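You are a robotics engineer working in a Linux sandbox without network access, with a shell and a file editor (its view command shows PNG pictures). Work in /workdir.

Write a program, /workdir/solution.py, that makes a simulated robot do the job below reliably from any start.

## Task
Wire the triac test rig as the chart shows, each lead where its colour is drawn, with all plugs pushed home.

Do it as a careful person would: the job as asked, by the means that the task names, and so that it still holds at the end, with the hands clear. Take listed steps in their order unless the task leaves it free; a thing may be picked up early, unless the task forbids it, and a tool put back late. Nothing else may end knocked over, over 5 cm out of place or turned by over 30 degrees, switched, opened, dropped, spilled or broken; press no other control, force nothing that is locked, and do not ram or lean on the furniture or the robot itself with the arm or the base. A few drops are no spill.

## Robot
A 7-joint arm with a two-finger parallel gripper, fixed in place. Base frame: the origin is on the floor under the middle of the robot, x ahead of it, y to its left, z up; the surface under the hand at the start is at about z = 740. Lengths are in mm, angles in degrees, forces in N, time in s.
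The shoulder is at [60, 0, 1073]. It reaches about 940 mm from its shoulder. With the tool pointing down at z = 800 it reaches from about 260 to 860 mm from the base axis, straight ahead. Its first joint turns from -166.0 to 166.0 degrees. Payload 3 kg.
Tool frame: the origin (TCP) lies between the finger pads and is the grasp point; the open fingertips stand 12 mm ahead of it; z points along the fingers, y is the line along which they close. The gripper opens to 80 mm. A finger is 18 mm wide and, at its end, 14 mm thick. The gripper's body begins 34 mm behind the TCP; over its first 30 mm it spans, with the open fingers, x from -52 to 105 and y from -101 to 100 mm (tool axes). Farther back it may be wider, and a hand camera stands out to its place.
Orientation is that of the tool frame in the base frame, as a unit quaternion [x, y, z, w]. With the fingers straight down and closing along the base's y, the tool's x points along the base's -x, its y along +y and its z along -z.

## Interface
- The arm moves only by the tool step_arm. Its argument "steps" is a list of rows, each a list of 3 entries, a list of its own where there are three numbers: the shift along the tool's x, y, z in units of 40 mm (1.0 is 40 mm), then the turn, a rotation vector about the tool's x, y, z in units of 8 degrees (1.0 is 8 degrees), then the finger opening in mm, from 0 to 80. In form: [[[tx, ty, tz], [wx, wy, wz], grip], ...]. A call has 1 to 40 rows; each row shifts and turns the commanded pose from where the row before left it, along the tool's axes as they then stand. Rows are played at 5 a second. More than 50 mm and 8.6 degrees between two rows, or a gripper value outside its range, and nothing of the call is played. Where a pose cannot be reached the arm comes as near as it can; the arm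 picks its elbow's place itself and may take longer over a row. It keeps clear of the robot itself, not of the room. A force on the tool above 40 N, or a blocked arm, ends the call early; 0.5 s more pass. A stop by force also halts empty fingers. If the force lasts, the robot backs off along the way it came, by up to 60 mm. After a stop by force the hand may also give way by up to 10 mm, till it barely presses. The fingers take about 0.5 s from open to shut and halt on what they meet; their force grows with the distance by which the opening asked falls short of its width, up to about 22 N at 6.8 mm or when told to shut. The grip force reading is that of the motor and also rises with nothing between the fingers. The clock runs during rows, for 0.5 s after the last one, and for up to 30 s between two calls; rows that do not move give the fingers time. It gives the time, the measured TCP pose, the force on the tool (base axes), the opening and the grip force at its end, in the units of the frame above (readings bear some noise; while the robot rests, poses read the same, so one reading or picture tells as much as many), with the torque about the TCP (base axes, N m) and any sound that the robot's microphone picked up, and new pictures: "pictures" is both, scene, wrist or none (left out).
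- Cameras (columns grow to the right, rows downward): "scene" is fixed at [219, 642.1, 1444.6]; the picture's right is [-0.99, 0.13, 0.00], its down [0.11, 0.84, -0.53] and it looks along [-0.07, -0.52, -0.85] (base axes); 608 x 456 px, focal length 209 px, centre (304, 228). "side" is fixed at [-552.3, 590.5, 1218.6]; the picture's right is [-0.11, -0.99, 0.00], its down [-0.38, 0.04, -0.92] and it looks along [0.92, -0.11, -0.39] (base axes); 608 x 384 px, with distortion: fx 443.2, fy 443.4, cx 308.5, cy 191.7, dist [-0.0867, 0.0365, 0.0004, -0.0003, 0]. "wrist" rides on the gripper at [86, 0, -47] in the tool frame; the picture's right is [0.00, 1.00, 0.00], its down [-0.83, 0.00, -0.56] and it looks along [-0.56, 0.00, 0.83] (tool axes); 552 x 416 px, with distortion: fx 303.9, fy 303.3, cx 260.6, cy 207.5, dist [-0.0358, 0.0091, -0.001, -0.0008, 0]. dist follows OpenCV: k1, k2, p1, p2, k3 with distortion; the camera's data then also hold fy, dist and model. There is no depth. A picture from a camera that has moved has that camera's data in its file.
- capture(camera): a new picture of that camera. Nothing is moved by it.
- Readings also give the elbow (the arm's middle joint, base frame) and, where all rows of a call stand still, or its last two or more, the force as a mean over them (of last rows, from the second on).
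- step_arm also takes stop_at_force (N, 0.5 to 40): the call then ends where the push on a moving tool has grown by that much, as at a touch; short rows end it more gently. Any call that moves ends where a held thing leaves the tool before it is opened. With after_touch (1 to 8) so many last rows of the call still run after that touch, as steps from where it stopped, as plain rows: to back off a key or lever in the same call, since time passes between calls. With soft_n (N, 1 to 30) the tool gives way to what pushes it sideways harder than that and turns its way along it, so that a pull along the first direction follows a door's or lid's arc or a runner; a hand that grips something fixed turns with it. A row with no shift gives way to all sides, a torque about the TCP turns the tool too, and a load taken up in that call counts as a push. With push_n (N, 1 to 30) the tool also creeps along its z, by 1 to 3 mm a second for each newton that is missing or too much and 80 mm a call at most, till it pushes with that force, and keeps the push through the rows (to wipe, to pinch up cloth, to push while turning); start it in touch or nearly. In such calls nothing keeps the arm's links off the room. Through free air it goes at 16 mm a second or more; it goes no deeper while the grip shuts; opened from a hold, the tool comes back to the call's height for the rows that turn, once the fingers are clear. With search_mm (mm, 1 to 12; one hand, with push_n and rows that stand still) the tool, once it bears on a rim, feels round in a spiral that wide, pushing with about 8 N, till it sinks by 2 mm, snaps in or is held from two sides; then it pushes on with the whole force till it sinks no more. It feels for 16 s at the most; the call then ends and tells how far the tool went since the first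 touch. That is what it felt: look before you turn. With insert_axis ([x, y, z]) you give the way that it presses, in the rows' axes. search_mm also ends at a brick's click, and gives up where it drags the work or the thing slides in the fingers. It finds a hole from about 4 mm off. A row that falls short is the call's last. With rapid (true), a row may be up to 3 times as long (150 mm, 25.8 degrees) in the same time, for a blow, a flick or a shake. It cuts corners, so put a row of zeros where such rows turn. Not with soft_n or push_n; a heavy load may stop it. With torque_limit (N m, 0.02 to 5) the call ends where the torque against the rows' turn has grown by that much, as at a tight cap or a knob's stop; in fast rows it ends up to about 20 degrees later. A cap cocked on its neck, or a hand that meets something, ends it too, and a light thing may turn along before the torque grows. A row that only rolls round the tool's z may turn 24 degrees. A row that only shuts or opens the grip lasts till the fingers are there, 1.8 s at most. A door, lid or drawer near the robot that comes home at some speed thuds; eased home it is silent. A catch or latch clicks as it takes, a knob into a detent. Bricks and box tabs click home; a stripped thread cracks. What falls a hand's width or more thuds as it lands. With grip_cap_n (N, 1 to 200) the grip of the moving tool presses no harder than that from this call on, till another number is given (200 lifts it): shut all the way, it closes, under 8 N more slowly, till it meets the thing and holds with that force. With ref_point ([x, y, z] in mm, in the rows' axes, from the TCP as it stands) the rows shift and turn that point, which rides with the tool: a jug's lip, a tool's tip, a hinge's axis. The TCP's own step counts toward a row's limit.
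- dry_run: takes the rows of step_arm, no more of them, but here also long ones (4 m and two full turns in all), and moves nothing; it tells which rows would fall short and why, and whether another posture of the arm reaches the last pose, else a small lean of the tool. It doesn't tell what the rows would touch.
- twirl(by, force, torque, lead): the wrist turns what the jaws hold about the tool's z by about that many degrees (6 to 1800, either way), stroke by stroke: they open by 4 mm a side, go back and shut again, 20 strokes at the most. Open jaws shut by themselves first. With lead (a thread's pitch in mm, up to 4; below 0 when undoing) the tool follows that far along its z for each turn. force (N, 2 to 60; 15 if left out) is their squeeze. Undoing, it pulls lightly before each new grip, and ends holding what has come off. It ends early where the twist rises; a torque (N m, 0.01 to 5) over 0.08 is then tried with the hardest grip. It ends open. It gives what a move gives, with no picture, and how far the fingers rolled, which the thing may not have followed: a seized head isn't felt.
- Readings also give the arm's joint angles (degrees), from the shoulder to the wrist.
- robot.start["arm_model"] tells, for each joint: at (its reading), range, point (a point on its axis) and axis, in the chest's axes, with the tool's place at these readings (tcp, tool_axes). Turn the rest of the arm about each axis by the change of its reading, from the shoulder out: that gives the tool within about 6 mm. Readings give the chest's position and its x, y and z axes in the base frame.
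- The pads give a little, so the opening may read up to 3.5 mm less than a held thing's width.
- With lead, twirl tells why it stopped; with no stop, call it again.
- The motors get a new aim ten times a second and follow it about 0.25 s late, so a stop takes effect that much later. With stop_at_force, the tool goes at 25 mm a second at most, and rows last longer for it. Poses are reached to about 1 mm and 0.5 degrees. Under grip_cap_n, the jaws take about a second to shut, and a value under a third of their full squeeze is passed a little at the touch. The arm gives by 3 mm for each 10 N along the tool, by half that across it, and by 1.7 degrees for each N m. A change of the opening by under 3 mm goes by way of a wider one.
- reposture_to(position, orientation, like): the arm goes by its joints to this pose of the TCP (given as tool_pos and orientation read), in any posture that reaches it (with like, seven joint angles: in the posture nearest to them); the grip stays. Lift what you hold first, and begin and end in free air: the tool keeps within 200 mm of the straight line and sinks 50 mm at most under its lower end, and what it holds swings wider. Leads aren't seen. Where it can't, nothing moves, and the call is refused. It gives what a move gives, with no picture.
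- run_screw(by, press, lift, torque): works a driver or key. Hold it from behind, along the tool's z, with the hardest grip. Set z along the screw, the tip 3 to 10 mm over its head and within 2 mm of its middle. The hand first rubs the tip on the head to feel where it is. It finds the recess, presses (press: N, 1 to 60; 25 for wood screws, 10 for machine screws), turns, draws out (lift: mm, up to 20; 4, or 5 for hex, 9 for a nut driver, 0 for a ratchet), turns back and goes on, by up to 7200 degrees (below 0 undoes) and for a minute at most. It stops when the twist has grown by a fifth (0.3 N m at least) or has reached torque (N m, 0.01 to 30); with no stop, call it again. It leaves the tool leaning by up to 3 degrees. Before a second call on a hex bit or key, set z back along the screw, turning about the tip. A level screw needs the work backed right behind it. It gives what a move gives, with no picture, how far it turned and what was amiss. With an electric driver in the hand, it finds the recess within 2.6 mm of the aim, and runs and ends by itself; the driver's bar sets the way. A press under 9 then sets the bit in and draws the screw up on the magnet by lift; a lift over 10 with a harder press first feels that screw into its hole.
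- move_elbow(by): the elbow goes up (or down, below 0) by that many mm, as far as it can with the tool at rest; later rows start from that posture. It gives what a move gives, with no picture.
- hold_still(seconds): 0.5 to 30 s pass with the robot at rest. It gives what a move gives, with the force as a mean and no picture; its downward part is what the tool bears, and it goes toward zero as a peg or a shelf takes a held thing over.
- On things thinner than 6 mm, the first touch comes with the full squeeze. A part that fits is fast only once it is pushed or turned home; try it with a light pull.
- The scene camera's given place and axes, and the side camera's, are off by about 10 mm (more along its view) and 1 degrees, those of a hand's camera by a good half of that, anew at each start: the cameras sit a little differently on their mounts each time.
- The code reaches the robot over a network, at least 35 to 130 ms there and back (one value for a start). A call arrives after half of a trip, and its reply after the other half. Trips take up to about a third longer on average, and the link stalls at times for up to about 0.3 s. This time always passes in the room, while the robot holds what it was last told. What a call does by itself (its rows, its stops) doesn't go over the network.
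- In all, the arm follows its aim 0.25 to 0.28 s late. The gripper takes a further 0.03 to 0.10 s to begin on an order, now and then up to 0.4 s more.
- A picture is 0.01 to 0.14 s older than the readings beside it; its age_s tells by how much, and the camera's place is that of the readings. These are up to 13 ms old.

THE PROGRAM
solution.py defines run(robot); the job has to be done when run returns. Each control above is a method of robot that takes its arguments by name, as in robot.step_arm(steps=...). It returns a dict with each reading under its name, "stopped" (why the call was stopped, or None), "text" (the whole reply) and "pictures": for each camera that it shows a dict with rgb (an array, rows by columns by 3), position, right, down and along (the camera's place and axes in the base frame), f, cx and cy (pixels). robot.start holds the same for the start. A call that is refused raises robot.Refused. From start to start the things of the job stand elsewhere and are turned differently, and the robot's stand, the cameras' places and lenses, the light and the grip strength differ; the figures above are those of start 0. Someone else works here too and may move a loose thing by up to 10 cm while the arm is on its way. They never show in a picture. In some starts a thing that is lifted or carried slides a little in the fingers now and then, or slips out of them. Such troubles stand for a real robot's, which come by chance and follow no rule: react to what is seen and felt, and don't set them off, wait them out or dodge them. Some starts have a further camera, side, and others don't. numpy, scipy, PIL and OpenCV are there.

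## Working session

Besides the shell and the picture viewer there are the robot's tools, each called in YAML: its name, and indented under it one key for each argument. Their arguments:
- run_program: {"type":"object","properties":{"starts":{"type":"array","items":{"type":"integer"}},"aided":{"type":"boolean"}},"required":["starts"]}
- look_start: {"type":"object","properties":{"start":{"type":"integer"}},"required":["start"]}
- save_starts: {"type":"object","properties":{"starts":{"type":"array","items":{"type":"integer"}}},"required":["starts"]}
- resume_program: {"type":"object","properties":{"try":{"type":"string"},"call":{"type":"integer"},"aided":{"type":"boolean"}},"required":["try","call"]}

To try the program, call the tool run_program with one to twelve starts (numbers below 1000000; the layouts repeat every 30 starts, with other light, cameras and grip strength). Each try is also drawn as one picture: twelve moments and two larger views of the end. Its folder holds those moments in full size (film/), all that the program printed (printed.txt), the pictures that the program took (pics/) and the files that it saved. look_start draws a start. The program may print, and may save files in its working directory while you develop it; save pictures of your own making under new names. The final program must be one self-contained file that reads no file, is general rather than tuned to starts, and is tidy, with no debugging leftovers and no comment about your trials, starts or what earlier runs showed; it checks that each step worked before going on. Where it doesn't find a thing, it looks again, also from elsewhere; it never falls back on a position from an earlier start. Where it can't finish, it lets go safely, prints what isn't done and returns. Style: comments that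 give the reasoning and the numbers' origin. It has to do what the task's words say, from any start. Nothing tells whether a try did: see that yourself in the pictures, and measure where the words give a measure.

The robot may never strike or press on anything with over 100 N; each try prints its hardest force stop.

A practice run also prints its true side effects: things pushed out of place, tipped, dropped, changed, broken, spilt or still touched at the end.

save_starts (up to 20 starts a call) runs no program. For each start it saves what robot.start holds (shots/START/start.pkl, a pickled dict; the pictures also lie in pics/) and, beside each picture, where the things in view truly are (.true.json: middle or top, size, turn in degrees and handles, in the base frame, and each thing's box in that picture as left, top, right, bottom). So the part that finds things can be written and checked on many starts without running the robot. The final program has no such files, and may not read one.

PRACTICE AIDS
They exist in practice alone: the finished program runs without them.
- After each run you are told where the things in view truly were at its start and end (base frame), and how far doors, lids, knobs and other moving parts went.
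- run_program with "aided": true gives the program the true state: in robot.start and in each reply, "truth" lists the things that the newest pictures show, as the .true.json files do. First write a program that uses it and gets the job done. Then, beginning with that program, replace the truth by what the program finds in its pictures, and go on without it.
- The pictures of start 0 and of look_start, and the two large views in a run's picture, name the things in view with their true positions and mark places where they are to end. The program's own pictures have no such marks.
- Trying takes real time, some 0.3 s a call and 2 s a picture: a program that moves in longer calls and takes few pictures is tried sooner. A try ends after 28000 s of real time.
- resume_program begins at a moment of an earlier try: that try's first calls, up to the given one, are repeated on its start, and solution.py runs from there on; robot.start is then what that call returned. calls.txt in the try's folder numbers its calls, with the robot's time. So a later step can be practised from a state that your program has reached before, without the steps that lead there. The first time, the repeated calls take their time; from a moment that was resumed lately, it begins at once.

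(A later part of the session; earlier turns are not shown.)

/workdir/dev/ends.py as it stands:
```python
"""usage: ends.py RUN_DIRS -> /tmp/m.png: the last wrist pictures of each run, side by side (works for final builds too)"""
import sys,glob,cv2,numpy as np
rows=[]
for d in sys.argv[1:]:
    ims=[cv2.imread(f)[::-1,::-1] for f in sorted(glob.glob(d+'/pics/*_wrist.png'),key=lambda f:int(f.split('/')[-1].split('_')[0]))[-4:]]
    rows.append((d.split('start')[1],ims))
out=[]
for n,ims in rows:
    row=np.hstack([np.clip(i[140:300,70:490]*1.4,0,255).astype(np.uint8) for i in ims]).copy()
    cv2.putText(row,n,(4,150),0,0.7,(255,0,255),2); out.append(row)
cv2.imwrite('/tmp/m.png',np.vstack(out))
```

run_program:
  starts: [174,175,176,177,178,179,180,181,182,183,184,185]

```text
start 174: the program ran to its end; ended at 721 s after 346 calls; force stops 0; side effects: none; picture: runs/042_start174/film.png
truly, at the start (base frame, mm): red lead middle [57.0, 389.0, 742.0]; red plug middle [131.0, 468.0, 746.0], turned -56.0 degrees; red plug middle [158.0, 428.0, 746.0], turned -56.0 degrees; yellow lead middle [242.0, 312.0, 745.0]; yellow plug middle [267.0, 414.0, 746.0], turned -31.0 degrees; yellow plug middle [311.0, 397.0, 746.0], turned -34.0 degrees; blue lead middle [-16.0, 605.0, 743.0]; blue plug middle [86.0, 640.0, 746.0], turned -85.0 degrees; blue plug middle [90.0, 592.0, 746.0], turned -85.0 degrees; black lead middle [264.0, 305.0, 744.0]; black plug middle [354.0, 366.0, 746.0], turned -72.0 degrees; black plug middle [370.0, 320.0, 746.0], turned -67.0 degrees; white lead middle [138.0, 483.0, 743.0]; white plug middle [205.0, 568.0, 746.0], turned -51.0 degrees; white plug middle [235.0, 530.0, 746.0], turned -51.0 degrees; orange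 lead middle [379.0, 267.0, 743.0]
truly, at the end (base frame, mm): red lead middle [117.0, 586.0, 756.0]; red plug middle [165.0, 684.0, 774.0], turned -45.0 degrees; red plug middle [211.0, 637.0, 774.0], turned -45.0 degrees; yellow lead middle [150.0, 574.0, 756.0]; yellow plug middle [136.0, 712.0, 774.0], turned -45.0 degrees; yellow plug middle [286.0, 562.0, 774.0], turned -45.0 degrees; blue lead middle [265.0, 446.0, 763.0]; blue plug middle [361.0, 487.0, 774.0], turned -45.0 degrees; blue plug middle [315.0, 534.0, 774.0], turned 134.0 degrees; black lead middle [250.0, 471.0, 770.0]; black plug middle [240.0, 609.0, 774.0], turned -45.0 degrees; black plug middle [390.0, 459.0, 774.0], turned -45.0 degrees; white lead middle [401.0, 310.0, 790.0]; white plug middle [418.0, 431.0, 774.0], turned -45.0 degrees; white plug middle [521.0, 327.0, 774.0], turned -45.0 degrees; orange lead middle [399.0, 304.0, 756.0]
Done: all twelve plugs were seen home in their sockets.

start 175: the program ran to its end; ended at 840 s after 424 calls; force stops 0; side effects: none; picture: runs/042_start175/film.png
truly, at the start (base frame, mm): red lead middle [80.0, 553.0, 743.0]; red plug middle [117.0, 648.0, 746.0], turned -44.0 degrees; red plug middle [152.0, 615.0, 746.0], turned -44.0 degrees; yellow lead middle [202.0, 407.0, 743.0]; yellow plug middle [273.0, 488.0, 746.0], turned -54.0 degrees; yellow plug middle [301.0, 449.0, 746.0], turned -54.0 degrees; blue lead middle [6.0, 501.0, 742.0]; blue plug middle [62.0, 593.0, 746.0], turned -45.0 degrees; blue plug middle [96.0, 559.0, 746.0], turned -44.0 degrees; black lead middle [345.0, 367.0, 743.0]; black plug middle [398.0, 461.0, 746.0], turned -43.0 degrees; black plug middle [433.0, 429.0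, 746.0], turned -43.0 degrees; white lead middle [145.0, 491.0, 743.0]; white plug middle [207.0, 579.0, 746.0], turned -48.0 degrees; white plug middle [239.0, 543.0, 746.0], turned -48.0 degrees; orange lead middle [394.0, 305.0, 743.0]
truly, at the end (base frame, mm): red lead middle [120.0, 674.0, 772.0]; red plug middle [211.0, 708.0, 774.0], turned -45.0 degrees; red plug middle [165.0, 754.0, 774.0], turned 135.0 degrees; yellow lead middle [148.0, 648.0, 777.0]; yellow plug middle [286.0, 633.0, 774.0], turned 135.0 degrees; yellow plug middle [136.0, 783.0, 774.0], turned -45.0 degrees; blue lead middle [263.0, 511.0, 756.0]; blue plug middle [315.0, 605.0, 774.0], turned -45.0 degrees; blue plug middle [361.0, 558.0, 774.0], turned -45.0 degrees; black lead middle [252.0, 541.0, 763.0]; black plug middle [240.0, 680.0, 774.0], turned -45.0 degrees; black plug middle [389.0, 529.0, 774.0], turned -45.0 degrees; white lead middle [407.0, 377.0, 757.0]; white plug middle [418.0, 501.0, 774.0], turned 135.0 degrees; white plug middle [521.0, 398.0, 774.0], turned -45.0 degrees; orange lead middle [401.0, 373.0, 757.0]
Done: all twelve plugs were seen home in their sockets.

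start 176: the program ran to its end; ended at 924 s after 482 calls; force stops 1, the hardest at 40 N; side effects: none; picture: runs/042_start176/film.png
truly, at the start (base frame, mm): red lead middle [129.0, 521.0, 743.0]; red plug middle [132.0, 631.0, 746.0], turned -15.0 degrees; red plug middle [178.0, 616.0, 746.0], turned -16.0 degrees; yellow lead middle [310.0, 438.0, 743.0]; yellow plug middle [331.0, 544.0, 746.0], turned -24.0 degrees; yellow plug middle [375.0, 524.0, 746.0], turned -24.0 degrees; blue lead middle [23.0, 719.0, 743.0]; blue plug middle [118.0, 771.0, 746.0], turned -75.0 degrees; blue plug middle [131.0, 724.0, 746.0], turned -75.0 degrees; black lead middle [331.0, 339.0, 743.0]; black plug middle [358.0, 444.0, 746.0], turned -28.0 degrees; black plug middle [401.0, 422.0, 746.0], turned -27.0 degrees; white lead middle [158.0, 530.0, 744.0]; white plug middle [233.0, 607.0, 746.0], turned -57.0 degrees; white plug middle [260.0, 568.0, 746.0], turned -59.0 degrees; orange lead middle [443.0, 296.0, 743.0]
truly, at the end (base frame, mm): red lead middle [153.0, 691.0, 756.0]; red plug middle [200.0, 790.0, 774.0], turned -45.0 degrees; red plug middle [247.0, 743.0, 774.0], turned -45.0 degrees; yellow lead middle [188.0, 681.0, 762.0]; yellow plug middle [322.0, 668.0, 774.0], turned 135.0 degrees; yellow plug middle [172.0, 818.0, 774.0], turned -45.0 degrees; blue lead middle [296.0, 553.0, 768.0]; blue plug middle [397.0, 593.0, 774.0], turned -45.0 degrees; blue plug middle [350.0, 640.0, 774.0], turned 135.0 degrees; black lead middle [288.0, 582.0, 767.0]; black plug middle [425.0, 565.0, 774.0], turned -45.0 degrees; black plug middle [275.0, 715.0, 774.0], turned -40.0 degrees; white lead middle [440.0, 414.0,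 763.0]; white plug middle [556.0, 433.0, 774.0], turned 135.0 degrees; white plug middle [453.0, 537.0, 774.0], turned -45.0 degrees; orange lead middle [430.0, 415.0, 756.0]
Done: all twelve plugs were seen home in their sockets.

start 177: the program ran to its end; ended at 772 s after 402 calls; force stops 0; side effects: none; picture: runs/042_start177/film.png
truly, at the start (base frame, mm): red lead middle [171.0, 551.0, 744.0]; red plug middle [210.0, 653.0, 746.0], turned -35.0 degrees; red plug middle [246.0, 625.0, 746.0], turned -36.0 degrees; yellow lead middle [341.0, 436.0, 744.0]; yellow plug middle [377.0, 538.0, 746.0], turned -31.0 degrees; yellow plug middle [417.0, 514.0, 746.0], turned -34.0 degrees; blue lead middle [133.0, 702.0, 743.0]; blue plug middle [215.0, 772.0, 746.0], turned -63.0 degrees; blue plug middle [237.0, 729.0, 746.0], turned -63.0 degrees; black lead middle [392.0, 425.0, 743.0]; black plug middle [479.0, 488.0, 746.0], turned -66.0 degrees; black plug middle [497.0, 443.0, 746.0], turned -67.0 degrees; white lead middle [225.0, 515.0, 744.0]; white plug middle [288.0, 602.0, 746.0], turned -46.0 degrees; white plug middle [321.0, 568.0, 746.0], turned -48.0 degrees; orange lead middle [525.0, 280.0, 743.0]
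truly, at the end (base frame, mm): red lead middle [231.0, 696.0, 755.0]; red plug middle [317.0, 743.0, 774.0], turned -45.0 degrees; red plug middle [271.0, 790.0, 774.0], turned -45.0 degrees; yellow lead middle [259.0, 680.0, 764.0]; yellow plug middle [392.0, 668.0, 774.0], turned 135.0 degrees; yellow plug middle [243.0, 818.0, 774.0], turned -45.0 degrees; blue lead middle [376.0, 543.0, 768.0]; blue plug middle [467.0, 593.0, 774.0], turned -45.0 degrees; blue plug middle [421.0, 640.0, 774.0], turned 135.0 degrees; black lead middle [364.0, 586.0, 772.0]; black plug middle [496.0, 565.0, 774.0], turned -45.0 degrees; black plug middle [346.0, 715.0, 774.0], turned 135.0 degrees; white lead middle [505.0, 417.0, 757.0]; white plug middle [524.0, 537.0, 774.0], turned -45.0 degrees; white plug middle [627.0, 433.0, 774.0], turned -45.0 degrees; orange lead middle [503.0, 416.0, 766.0]
Done: all twelve plugs were seen home in their sockets.

start 178: the program ran to its end; ended at 902 s after 463 calls; force stops 0; side effects: none; picture: runs/042_start178/film.png
truly, at the start (base frame, mm): red lead middle [169.0, 507.0, 743.0]; red plug middle [199.0, 611.0, 746.0], turned -29.0 degrees; red plug middle [241.0, 588.0, 746.0], turned -29.0 degrees; yellow lead middle [318.0, 390.0, 743.0]; yellow plug middle [341.0, 495.0, 746.0], turned -25.0 degrees; yellow plug middle [385.0, 475.0, 746.0], turned -25.0 degrees; blue lead middle [133.0, 647.0, 743.0]; blue plug middle [211.0, 722.0, 746.0], turned -59.0 degrees; blue plug middle [235.0, 681.0, 746.0], turned -59.0 degrees; black lead middle [414.0, 362.0, 743.0]; black plug middle [465.0, 457.0, 746.0], turned -41.0 degrees; black plug middle [501.0, 425.0, 746.0], turned -41.0 degrees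; white lead middle [258.0, 520.0, 743.0]; white plug middle [317.0, 610.0, 746.0], turned -46.0 degrees; white plug middle [351.0, 575.0, 746.0], turned -46.0 degrees; orange lead middle [389.0, 269.0, 744.0]
truly, at the end (base frame, mm): red lead middle [196.0, 661.0, 756.0]; red plug middle [282.0, 708.0, 774.0], turned -45.0 degrees; red plug middle [235.0, 754.0, 774.0], turned -45.0 degrees; yellow lead middle [224.0, 646.0, 763.0]; yellow plug middle [357.0, 633.0, 774.0], turned 135.0 degrees; yellow plug middle [207.0, 783.0, 774.0], turned -45.0 degrees; blue lead middle [331.0, 516.0, 755.0]; blue plug middle [385.0, 605.0, 774.0], turned -45.0 degrees; blue plug middle [432.0, 558.0, 774.0], turned -45.0 degrees; black lead middle [324.0, 540.0, 760.0]; black plug middle [310.0, 679.0, 774.0], turned -47.0 degrees; black plug middle [460.0, 530.0, 774.0], turned -45.0 degrees; white lead middle [471.0, 380.0, 763.0]; white plug middle [489.0, 501.0, 774.0], turned -45.0 degrees; white plug middle [592.0, 398.0, 774.0], turned -45.0 degrees; orange lead middle [464.0, 388.0, 764.0]
Done: all twelve plugs were seen home in their sockets.

start 179: the program ran to its end; ended at 813 s after 404 calls; force stops 0; side effects: none; picture: runs/042_start179/film.png
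truly, at the start (base frame, mm): red lead middle [112.0, 600.0, 743.0]; red plug middle [192.0, 673.0, 746.0], turned -61.0 degrees; red plug middle [216.0, 631.0, 746.0], turned -61.0 degrees; yellow lead middle [257.0, 402.0, 744.0]; yellow plug middle [296.0, 503.0, 746.0], turned -33.0 degrees; yellow plug middle [334.0, 476.0, 746.0], turned -35.0 degrees; blue lead middle [25.0, 559.0, 744.0]; blue plug middle [43.0, 666.0, 746.0], turned -24.0 degrees; blue plug middle [88.0, 646.0, 746.0], turned -21.0 degrees; black lead middle [302.0, 356.0, 744.0]; black plug middle [363.0, 440.0, 746.0], turned -50.0 degrees; black plug middle [399.0, 409.0, 746.0], turned -47.0 degrees; white lead middle [144.0, 437.0, 743.0]; white plug middle [199.0, 530.0, 746.0], turned -43.0 degrees; white plug middle [234.0, 497.0, 746.0], turned -43.0 degrees; orange lead middle [422.0, 251.0, 743.0]
truly, at the end (base frame, mm): red lead middle [122.0, 660.0, 762.0]; red plug middle [211.0, 708.0, 774.0], turned -45.0 degrees; red plug middle [165.0, 754.0, 774.0], turned 130.0 degrees; yellow lead middle [153.0, 646.0, 763.0]; yellow plug middle [286.0, 633.0, 774.0], turned 135.0 degrees; yellow plug middle [136.0, 783.0, 774.0], turned -45.0 degrees; blue lead middle [262.0, 515.0, 768.0]; blue plug middle [361.0, 558.0, 774.0], turned -45.0 degrees; blue plug middle [315.0, 605.0, 774.0], turned 135.0 degrees; black lead middle [253.0, 542.0, 756.0]; black plug middle [240.0, 680.0, 774.0], turned -45.0 degrees; black plug middle [390.0, 530.0, 774.0], turned -45.0 degrees; white lead middle [398.0, 382.0, 756.0]; white plug middle [418.0, 501.0, 774.0], turned -45.0 degrees; white plug middle [521.0, 398.0, 774.0], turned -45.0 degrees; orange lead middle [399.0, 375.0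, 757.0]
Done: all twelve plugs were seen home in their sockets.

start 180: the program ran to its end; ended at 834 s after 404 calls; force stops 0; side effects: none; picture: runs/042_start180/film.png
truly, at the start (base frame, mm): red lead middle [111.0, 553.0, 744.0]; red plug middle [153.0, 654.0, 746.0], turned -33.0 degrees; red plug middle [190.0, 623.0, 746.0], turned -34.0 degrees; yellow lead middle [230.0, 419.0, 743.0]; yellow plug middle [300.0, 500.0, 746.0], turned -54.0 degrees; yellow plug middle [329.0, 461.0, 746.0], turned -54.0 degrees; blue lead middle [21.0, 655.0, 743.0]; blue plug middle [69.0, 751.0, 746.0], turned -40.0 degrees; blue plug middle [106.0, 721.0, 746.0], turned -40.0 degrees; black lead middle [340.0, 357.0, 744.0]; black plug middle [390.0, 451.0, 746.0], turned -41.0 degrees; black plug middle [427.0, 419.0, 746.0], turned -41.0 degrees; white lead middle [134.0, 528.0, 743.0]; white plug middle [231.0, 582.0, 746.0], turned -68.0 degrees; white plug middle [238.0, 531.0, 746.0], turned -72.0 degrees; orange lead middle [294.0, 276.0, 743.0]
truly, at the end (base frame, mm): red lead middle [108.0, 668.0, 756.0]; red plug middle [165.0, 755.0, 774.0], turned -45.0 degrees; red plug middle [211.0, 708.0, 774.0], turned -45.0 degrees; yellow lead middle [153.0, 644.0, 767.0]; yellow plug middle [286.0, 633.0, 774.0], turned 135.0 degrees; yellow plug middle [136.0, 783.0, 774.0], turned -45.0 degrees; blue lead middle [264.0, 510.0, 757.0]; blue plug middle [315.0, 605.0, 774.0], turned -45.0 degrees; blue plug middle [361.0, 558.0, 774.0], turned -45.0 degrees; black lead middle [258.0, 539.0, 759.0]; black plug middle [390.0, 530.0, 774.0], turned 135.0 degrees; black plug middle [240.0, 679.0, 774.0], turned -45.0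 degrees; white lead middle [397.0, 383.0, 756.0]; white plug middle [418.0, 501.0, 774.0], turned -45.0 degrees; white plug middle [521.0, 398.0, 774.0], turned -45.0 degrees; orange lead middle [401.0, 388.0, 755.0]
Done: all twelve plugs were seen home in their sockets.

start 181: the program ran to its end; ended at 848 s after 426 calls; force stops 0; side effects: none; picture: runs/042_start181/film.png
truly, at the start (base frame, mm): red lead middle [425.0, 319.0, 743.0]; red plug middle [528.0, 351.0, 746.0], turned -86.0 degrees; red plug middle [532.0, 304.0, 746.0], turned -86.0 degrees; yellow lead middle [506.0, 148.0, 743.0]; yellow plug middle [612.0, 173.0, 746.0], turned -92.0 degrees; yellow plug middle [611.0, 125.0, 746.0], turned -92.0 degrees; blue lead middle [474.0, 484.0, 743.0]; blue plug middle [572.0, 440.0, 746.0], turned -127.0 degrees; blue plug middle [543.0, 402.0, 746.0], turned -127.0 degrees; black lead middle [510.0, 20.0, 743.0]; black plug middle [613.0, 51.0, 746.0], turned -86.0 degrees; black plug middle [616.0, 3.0, 746.0], turned -86.0 degrees; white lead middle [406.0, 228.0, 743.0]; white plug middle [514.0, 231.0, 746.0], turned -101.0 degrees; white plug middle [504.0, 184.0, 746.0], turned -101.0 degrees; orange lead middle [536.0, -133.0, 743.0]
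truly, at the end (base frame, mm): red lead middle [553.0, 378.0, 766.0]; red plug middle [650.0, 351.0, 774.0], turned -90.0 degrees; red plug middle [650.0, 417.0, 774.0], turned 90.0 degrees; yellow lead middle [562.0, 352.0, 755.0]; yellow plug middle [650.0, 457.0, 774.0], turned -90.0 degrees; yellow plug middle [650.0, 245.0, 774.0], turned -90.0 degrees; blue lead middle [546.0, 178.0, 781.0]; blue plug middle [650.0, 205.0, 774.0], turned -90.0 degrees; blue plug middle [650.0, 139.0, 774.0], turned -90.0 degrees; black lead middle [562.0, 204.0, 756.0]; black plug middle [650.0, 311.0, 774.0], turned -90.0 degrees; black plug middle [650.0, 99.0, 774.0], turned -90.0 degrees; white lead middle [552.0, -12.0, 755.0]; white plug middle [650.0, 59.0, 774.0], turned -90.0 degrees; white plug middle [650.0, -87.0, 774.0], turned -90.0 degrees; orange lead middle [548.0, -15.0, 757.0]
Done: all twelve plugs were seen home in their sockets.

start 182: the program ran to its end; ended at 904 s after 467 calls; force stops 0; side effects: none; picture: runs/042_start182/film.png
truly, at the start (base frame, mm): red lead middle [79.0, 591.0, 744.0]; red plug middle [159.0, 663.0, 747.0], turned -62.0 degrees; red plug middle [182.0, 622.0, 746.0], turned -62.0 degrees; yellow lead middle [289.0, 455.0, 743.0]; yellow plug middle [345.0, 547.0, 746.0], turned -45.0 degrees; yellow plug middle [380.0, 514.0, 746.0], turned -45.0 degrees; blue lead middle [138.0, 640.0, 743.0]; blue plug middle [159.0, 746.0, 746.0], turned -24.0 degrees; blue plug middle [203.0, 726.0, 746.0], turned -24.0 degrees; black lead middle [306.0, 355.0, 743.0]; black plug middle [361.0, 448.0, 746.0], turned -43.0 degrees; black plug middle [396.0, 415.0, 746.0], turned -43.0 degrees;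 white lead middle [172.0, 493.0, 743.0]; white plug middle [244.0, 574.0, 746.0], turned -54.0 degrees; white plug middle [272.0, 535.0, 746.0], turned -54.0 degrees; orange lead middle [438.0, 324.0, 743.0]
truly, at the end (base frame, mm): red lead middle [154.0, 690.0, 758.0]; red plug middle [200.0, 790.0, 774.0], turned -45.0 degrees; red plug middle [247.0, 743.0, 774.0], turned -45.0 degrees; yellow lead middle [191.0, 679.0, 767.0]; yellow plug middle [322.0, 668.0, 774.0], turned 135.0 degrees; yellow plug middle [172.0, 818.0, 774.0], turned -45.0 degrees; blue lead middle [302.0, 543.0, 756.0]; blue plug middle [350.0, 640.0, 774.0], turned -45.0 degrees; blue plug middle [397.0, 593.0, 774.0], turned -45.0 degrees; black lead middle [288.0, 580.0, 765.0]; black plug middle [425.0, 565.0, 774.0], turned -45.0 degrees; black plug middle [275.0, 715.0, 774.0], turned 134.0 degrees; white lead middle [435.0, 415.0, 757.0]; white plug middle [453.0, 537.0, 774.0], turned -45.0 degrees; white plug middle [556.0, 433.0, 774.0], turned -45.0 degrees; orange lead middle [439.0, 410.0, 767.0]
Done: all twelve plugs were seen home in their sockets.

start 183: the program ran to its end; ended at 945 s after 480 calls; force stops 0; side effects: none; picture: runs/042_start183/film.png
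truly, at the start (base frame, mm): red lead middle [117.0, 526.0, 744.0]; red plug middle [148.0, 633.0, 746.0], turned -29.0 degrees; red plug middle [187.0, 604.0, 746.0], turned -30.0 degrees; yellow lead middle [193.0, 390.0, 743.0]; yellow plug middle [266.0, 470.0, 746.0], turned -55.0 degrees; yellow plug middle [293.0, 430.0, 746.0], turned -55.0 degrees; blue lead middle [-106.0, 594.0, 742.0]; blue plug middle [-4.0, 631.0, 746.0], turned -83.0 degrees; blue plug middle [2.0, 584.0, 746.0], turned -83.0 degrees; black lead middle [301.0, 317.0, 743.0]; black plug middle [337.0, 417.0, 746.0], turned -30.0 degrees; black plug middle [379.0, 393.0, 746.0], turned -30.0 degrees; white lead middle [135.0, 451.0, 744.0]; white plug middle [189.0, 545.0, 746.0], turned -42.0 degrees; white plug middle [224.0, 512.0, 746.0], turned -44.0 degrees; orange lead middle [328.0, 195.0, 743.0]
truly, at the end (base frame, mm): red lead middle [75.0, 630.0, 755.0]; red plug middle [129.0, 719.0, 774.0], turned -45.0 degrees; red plug middle [176.0, 672.0, 774.0], turned -45.0 degrees; yellow lead middle [112.0, 612.0, 759.0]; yellow plug middle [101.0, 747.0, 774.0], turned -45.0 degrees; yellow plug middle [251.0, 598.0, 774.0], turned -45.0 degrees; blue lead middle [229.0, 473.0, 759.0]; blue plug middle [279.0, 569.0, 774.0], turned -45.0 degrees; blue plug middle [326.0, 523.0, 774.0], turned -45.0 degrees; black lead middle [222.0, 509.0, 763.0]; black plug middle [354.0, 494.0, 774.0], turned 135.0 degrees; black plug middle [204.0, 644.0, 774.0], turned -45.0 degrees; white lead middle [368.0, 342.0, 756.0]; white plug middle [383.0, 466.0, 774.0], turned -45.0 degrees; white plug middle [486.0, 363.0, 774.0], turned -45.0 degrees; orange lead middle [362.0, 346.0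, 766.0]
Done: all twelve plugs were seen home in their sockets.

start 184: the program ran to its end; ended at 837 s after 431 calls; force stops 0; side effects: none; picture: runs/042_start184/film.png
truly, at the start (base frame, mm): red lead middle [609.0, 270.0, 743.0]; red plug middle [720.0, 260.0, 746.0], turned -120.0 degrees; red plug middle [696.0, 218.0, 746.0], turned -120.0 degrees; yellow lead middle [644.0, 64.0, 743.0]; yellow plug middle [752.0, 54.0, 746.0], turned -106.0 degrees; yellow plug middle [737.0, 9.0, 746.0], turned -108.0 degrees; blue lead middle [559.0, 332.0, 743.0]; blue plug middle [665.0, 351.0, 746.0], turned -93.0 degrees; blue plug middle [663.0, 303.0, 746.0], turned -93.0 degrees; black lead middle [658.0, -96.0, 743.0]; black plug middle [756.0, -52.0, 746.0], turned -79.0 degrees; black plug middle [766.0, -99.0, 746.0], turned -79.0 degrees; white lead middle [654.0, 98.0, 745.0]; white plug middle [743.0, 148.0, 746.0], turned -78.0 degrees; white plug middle [764.0, 116.0, 746.0], turned -71.0 degrees; orange lead middle [563.0, -138.0, 744.0]
truly, at the end (base frame, mm): red lead middle [700.0, 267.0, 755.0]; red plug middle [800.0, 317.0, 774.0], turned -90.0 degrees; red plug middle [800.0, 251.0, 774.0], turned -90.0 degrees; yellow lead middle [711.0, 252.0, 760.0]; yellow plug middle [800.0, 357.0, 774.0], turned -90.0 degrees; yellow plug middle [800.0, 145.0, 774.0], turned -90.0 degrees; blue lead middle [697.0, 76.0, 756.0]; blue plug middle [800.0, 105.0, 774.0], turned -90.0 degrees; blue plug middle [800.0, 39.0, 774.0], turned -90.0 degrees; black lead middle [713.0, 102.0, 757.0]; black plug middle [800.0, 211.0, 774.0], turned -90.0 degrees; black plug middle [800.0, -1.0, 774.0], turned -90.0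 degrees; white lead middle [702.0, -120.0, 757.0]; white plug middle [800.0, -41.0, 774.0], turned -90.0 degrees; white plug middle [800.0, -187.0, 774.0], turned -90.0 degrees; orange lead middle [707.0, -121.0, 757.0]
Done: all twelve plugs were seen home in their sockets.

start 185: the program ran to its end; ended at 791 s after 392 calls; force stops 0; side effects: none; picture: runs/042_start185/film.png
truly, at the start (base frame, mm): red lead middle [154.0, 549.0, 743.0]; red plug middle [214.0, 639.0, 746.0], turned -46.0 degrees; red plug middle [247.0, 605.0, 746.0], turned -46.0 degrees; yellow lead middle [322.0, 447.0, 744.0]; yellow plug middle [390.0, 528.0, 746.0], turned -51.0 degrees; yellow plug middle [423.0, 491.0, 746.0], turned -55.0 degrees; blue lead middle [117.0, 675.0, 743.0]; blue plug middle [191.0, 754.0, 746.0], turned -56.0 degrees; blue plug middle [217.0, 714.0, 746.0], turned -56.0 degrees; black lead middle [388.0, 392.0, 743.0]; black plug middle [460.0, 472.0, 746.0], turned -55.0 degrees; black plug middle [487.0, 433.0, 746.0], turned -55.0 degrees; white lead middle [258.0, 473.0, 744.0]; white plug middle [300.0, 578.0, 746.0], turned -32.0 degrees; white plug middle [327.0, 545.0, 746.0], turned -27.0 degrees; orange lead middle [447.0, 325.0, 743.0]
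truly, at the end (base frame, mm): red lead middle [231.0, 695.0, 756.0]; red plug middle [317.0, 743.0, 774.0], turned -45.0 degrees; red plug middle [271.0, 790.0, 774.0], turned -45.0 degrees; yellow lead middle [259.0, 682.0, 758.0]; yellow plug middle [392.0, 668.0, 774.0], turned 135.0 degrees; yellow plug middle [243.0, 818.0, 774.0], turned -45.0 degrees; blue lead middle [371.0, 545.0, 757.0]; blue plug middle [421.0, 640.0, 774.0], turned -45.0 degrees; blue plug middle [467.0, 593.0, 774.0], turned -45.0 degrees; black lead middle [360.0, 579.0, 762.0]; black plug middle [346.0, 715.0, 774.0], turned -46.0 degrees; black plug middle [496.0, 565.0, 774.0], turned 135.0 degrees; white lead middle [505.0, 415.0, 759.0]; white plug middle [524.0, 537.0, 774.0], turned -45.0 degrees; white plug middle [627.0, 433.0, 774.0], turned -45.0 degrees; orange lead middle [505.0, 410.0, 756.0]
Done: all twelve plugs were seen home in their sockets.
```

```bash
cd /workdir && python dev/ends.py runs/042_start17[4-9] && cp /tmp/m.png /tmp/ma.png && python dev/ends.py runs/042_start18[0-5] && cp /tmp/m.png /tmp/mb.png; cat runs/042_start176/printed.txt; grep -v "step_arm$\|capture$" runs/042_start176/calls.txt | head; ls runs/042_start176
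```

```text
Done: all twelve plugs were seen home in their sockets.
calls.txt
film
film.png
pics
printed.txt
solution.py
```

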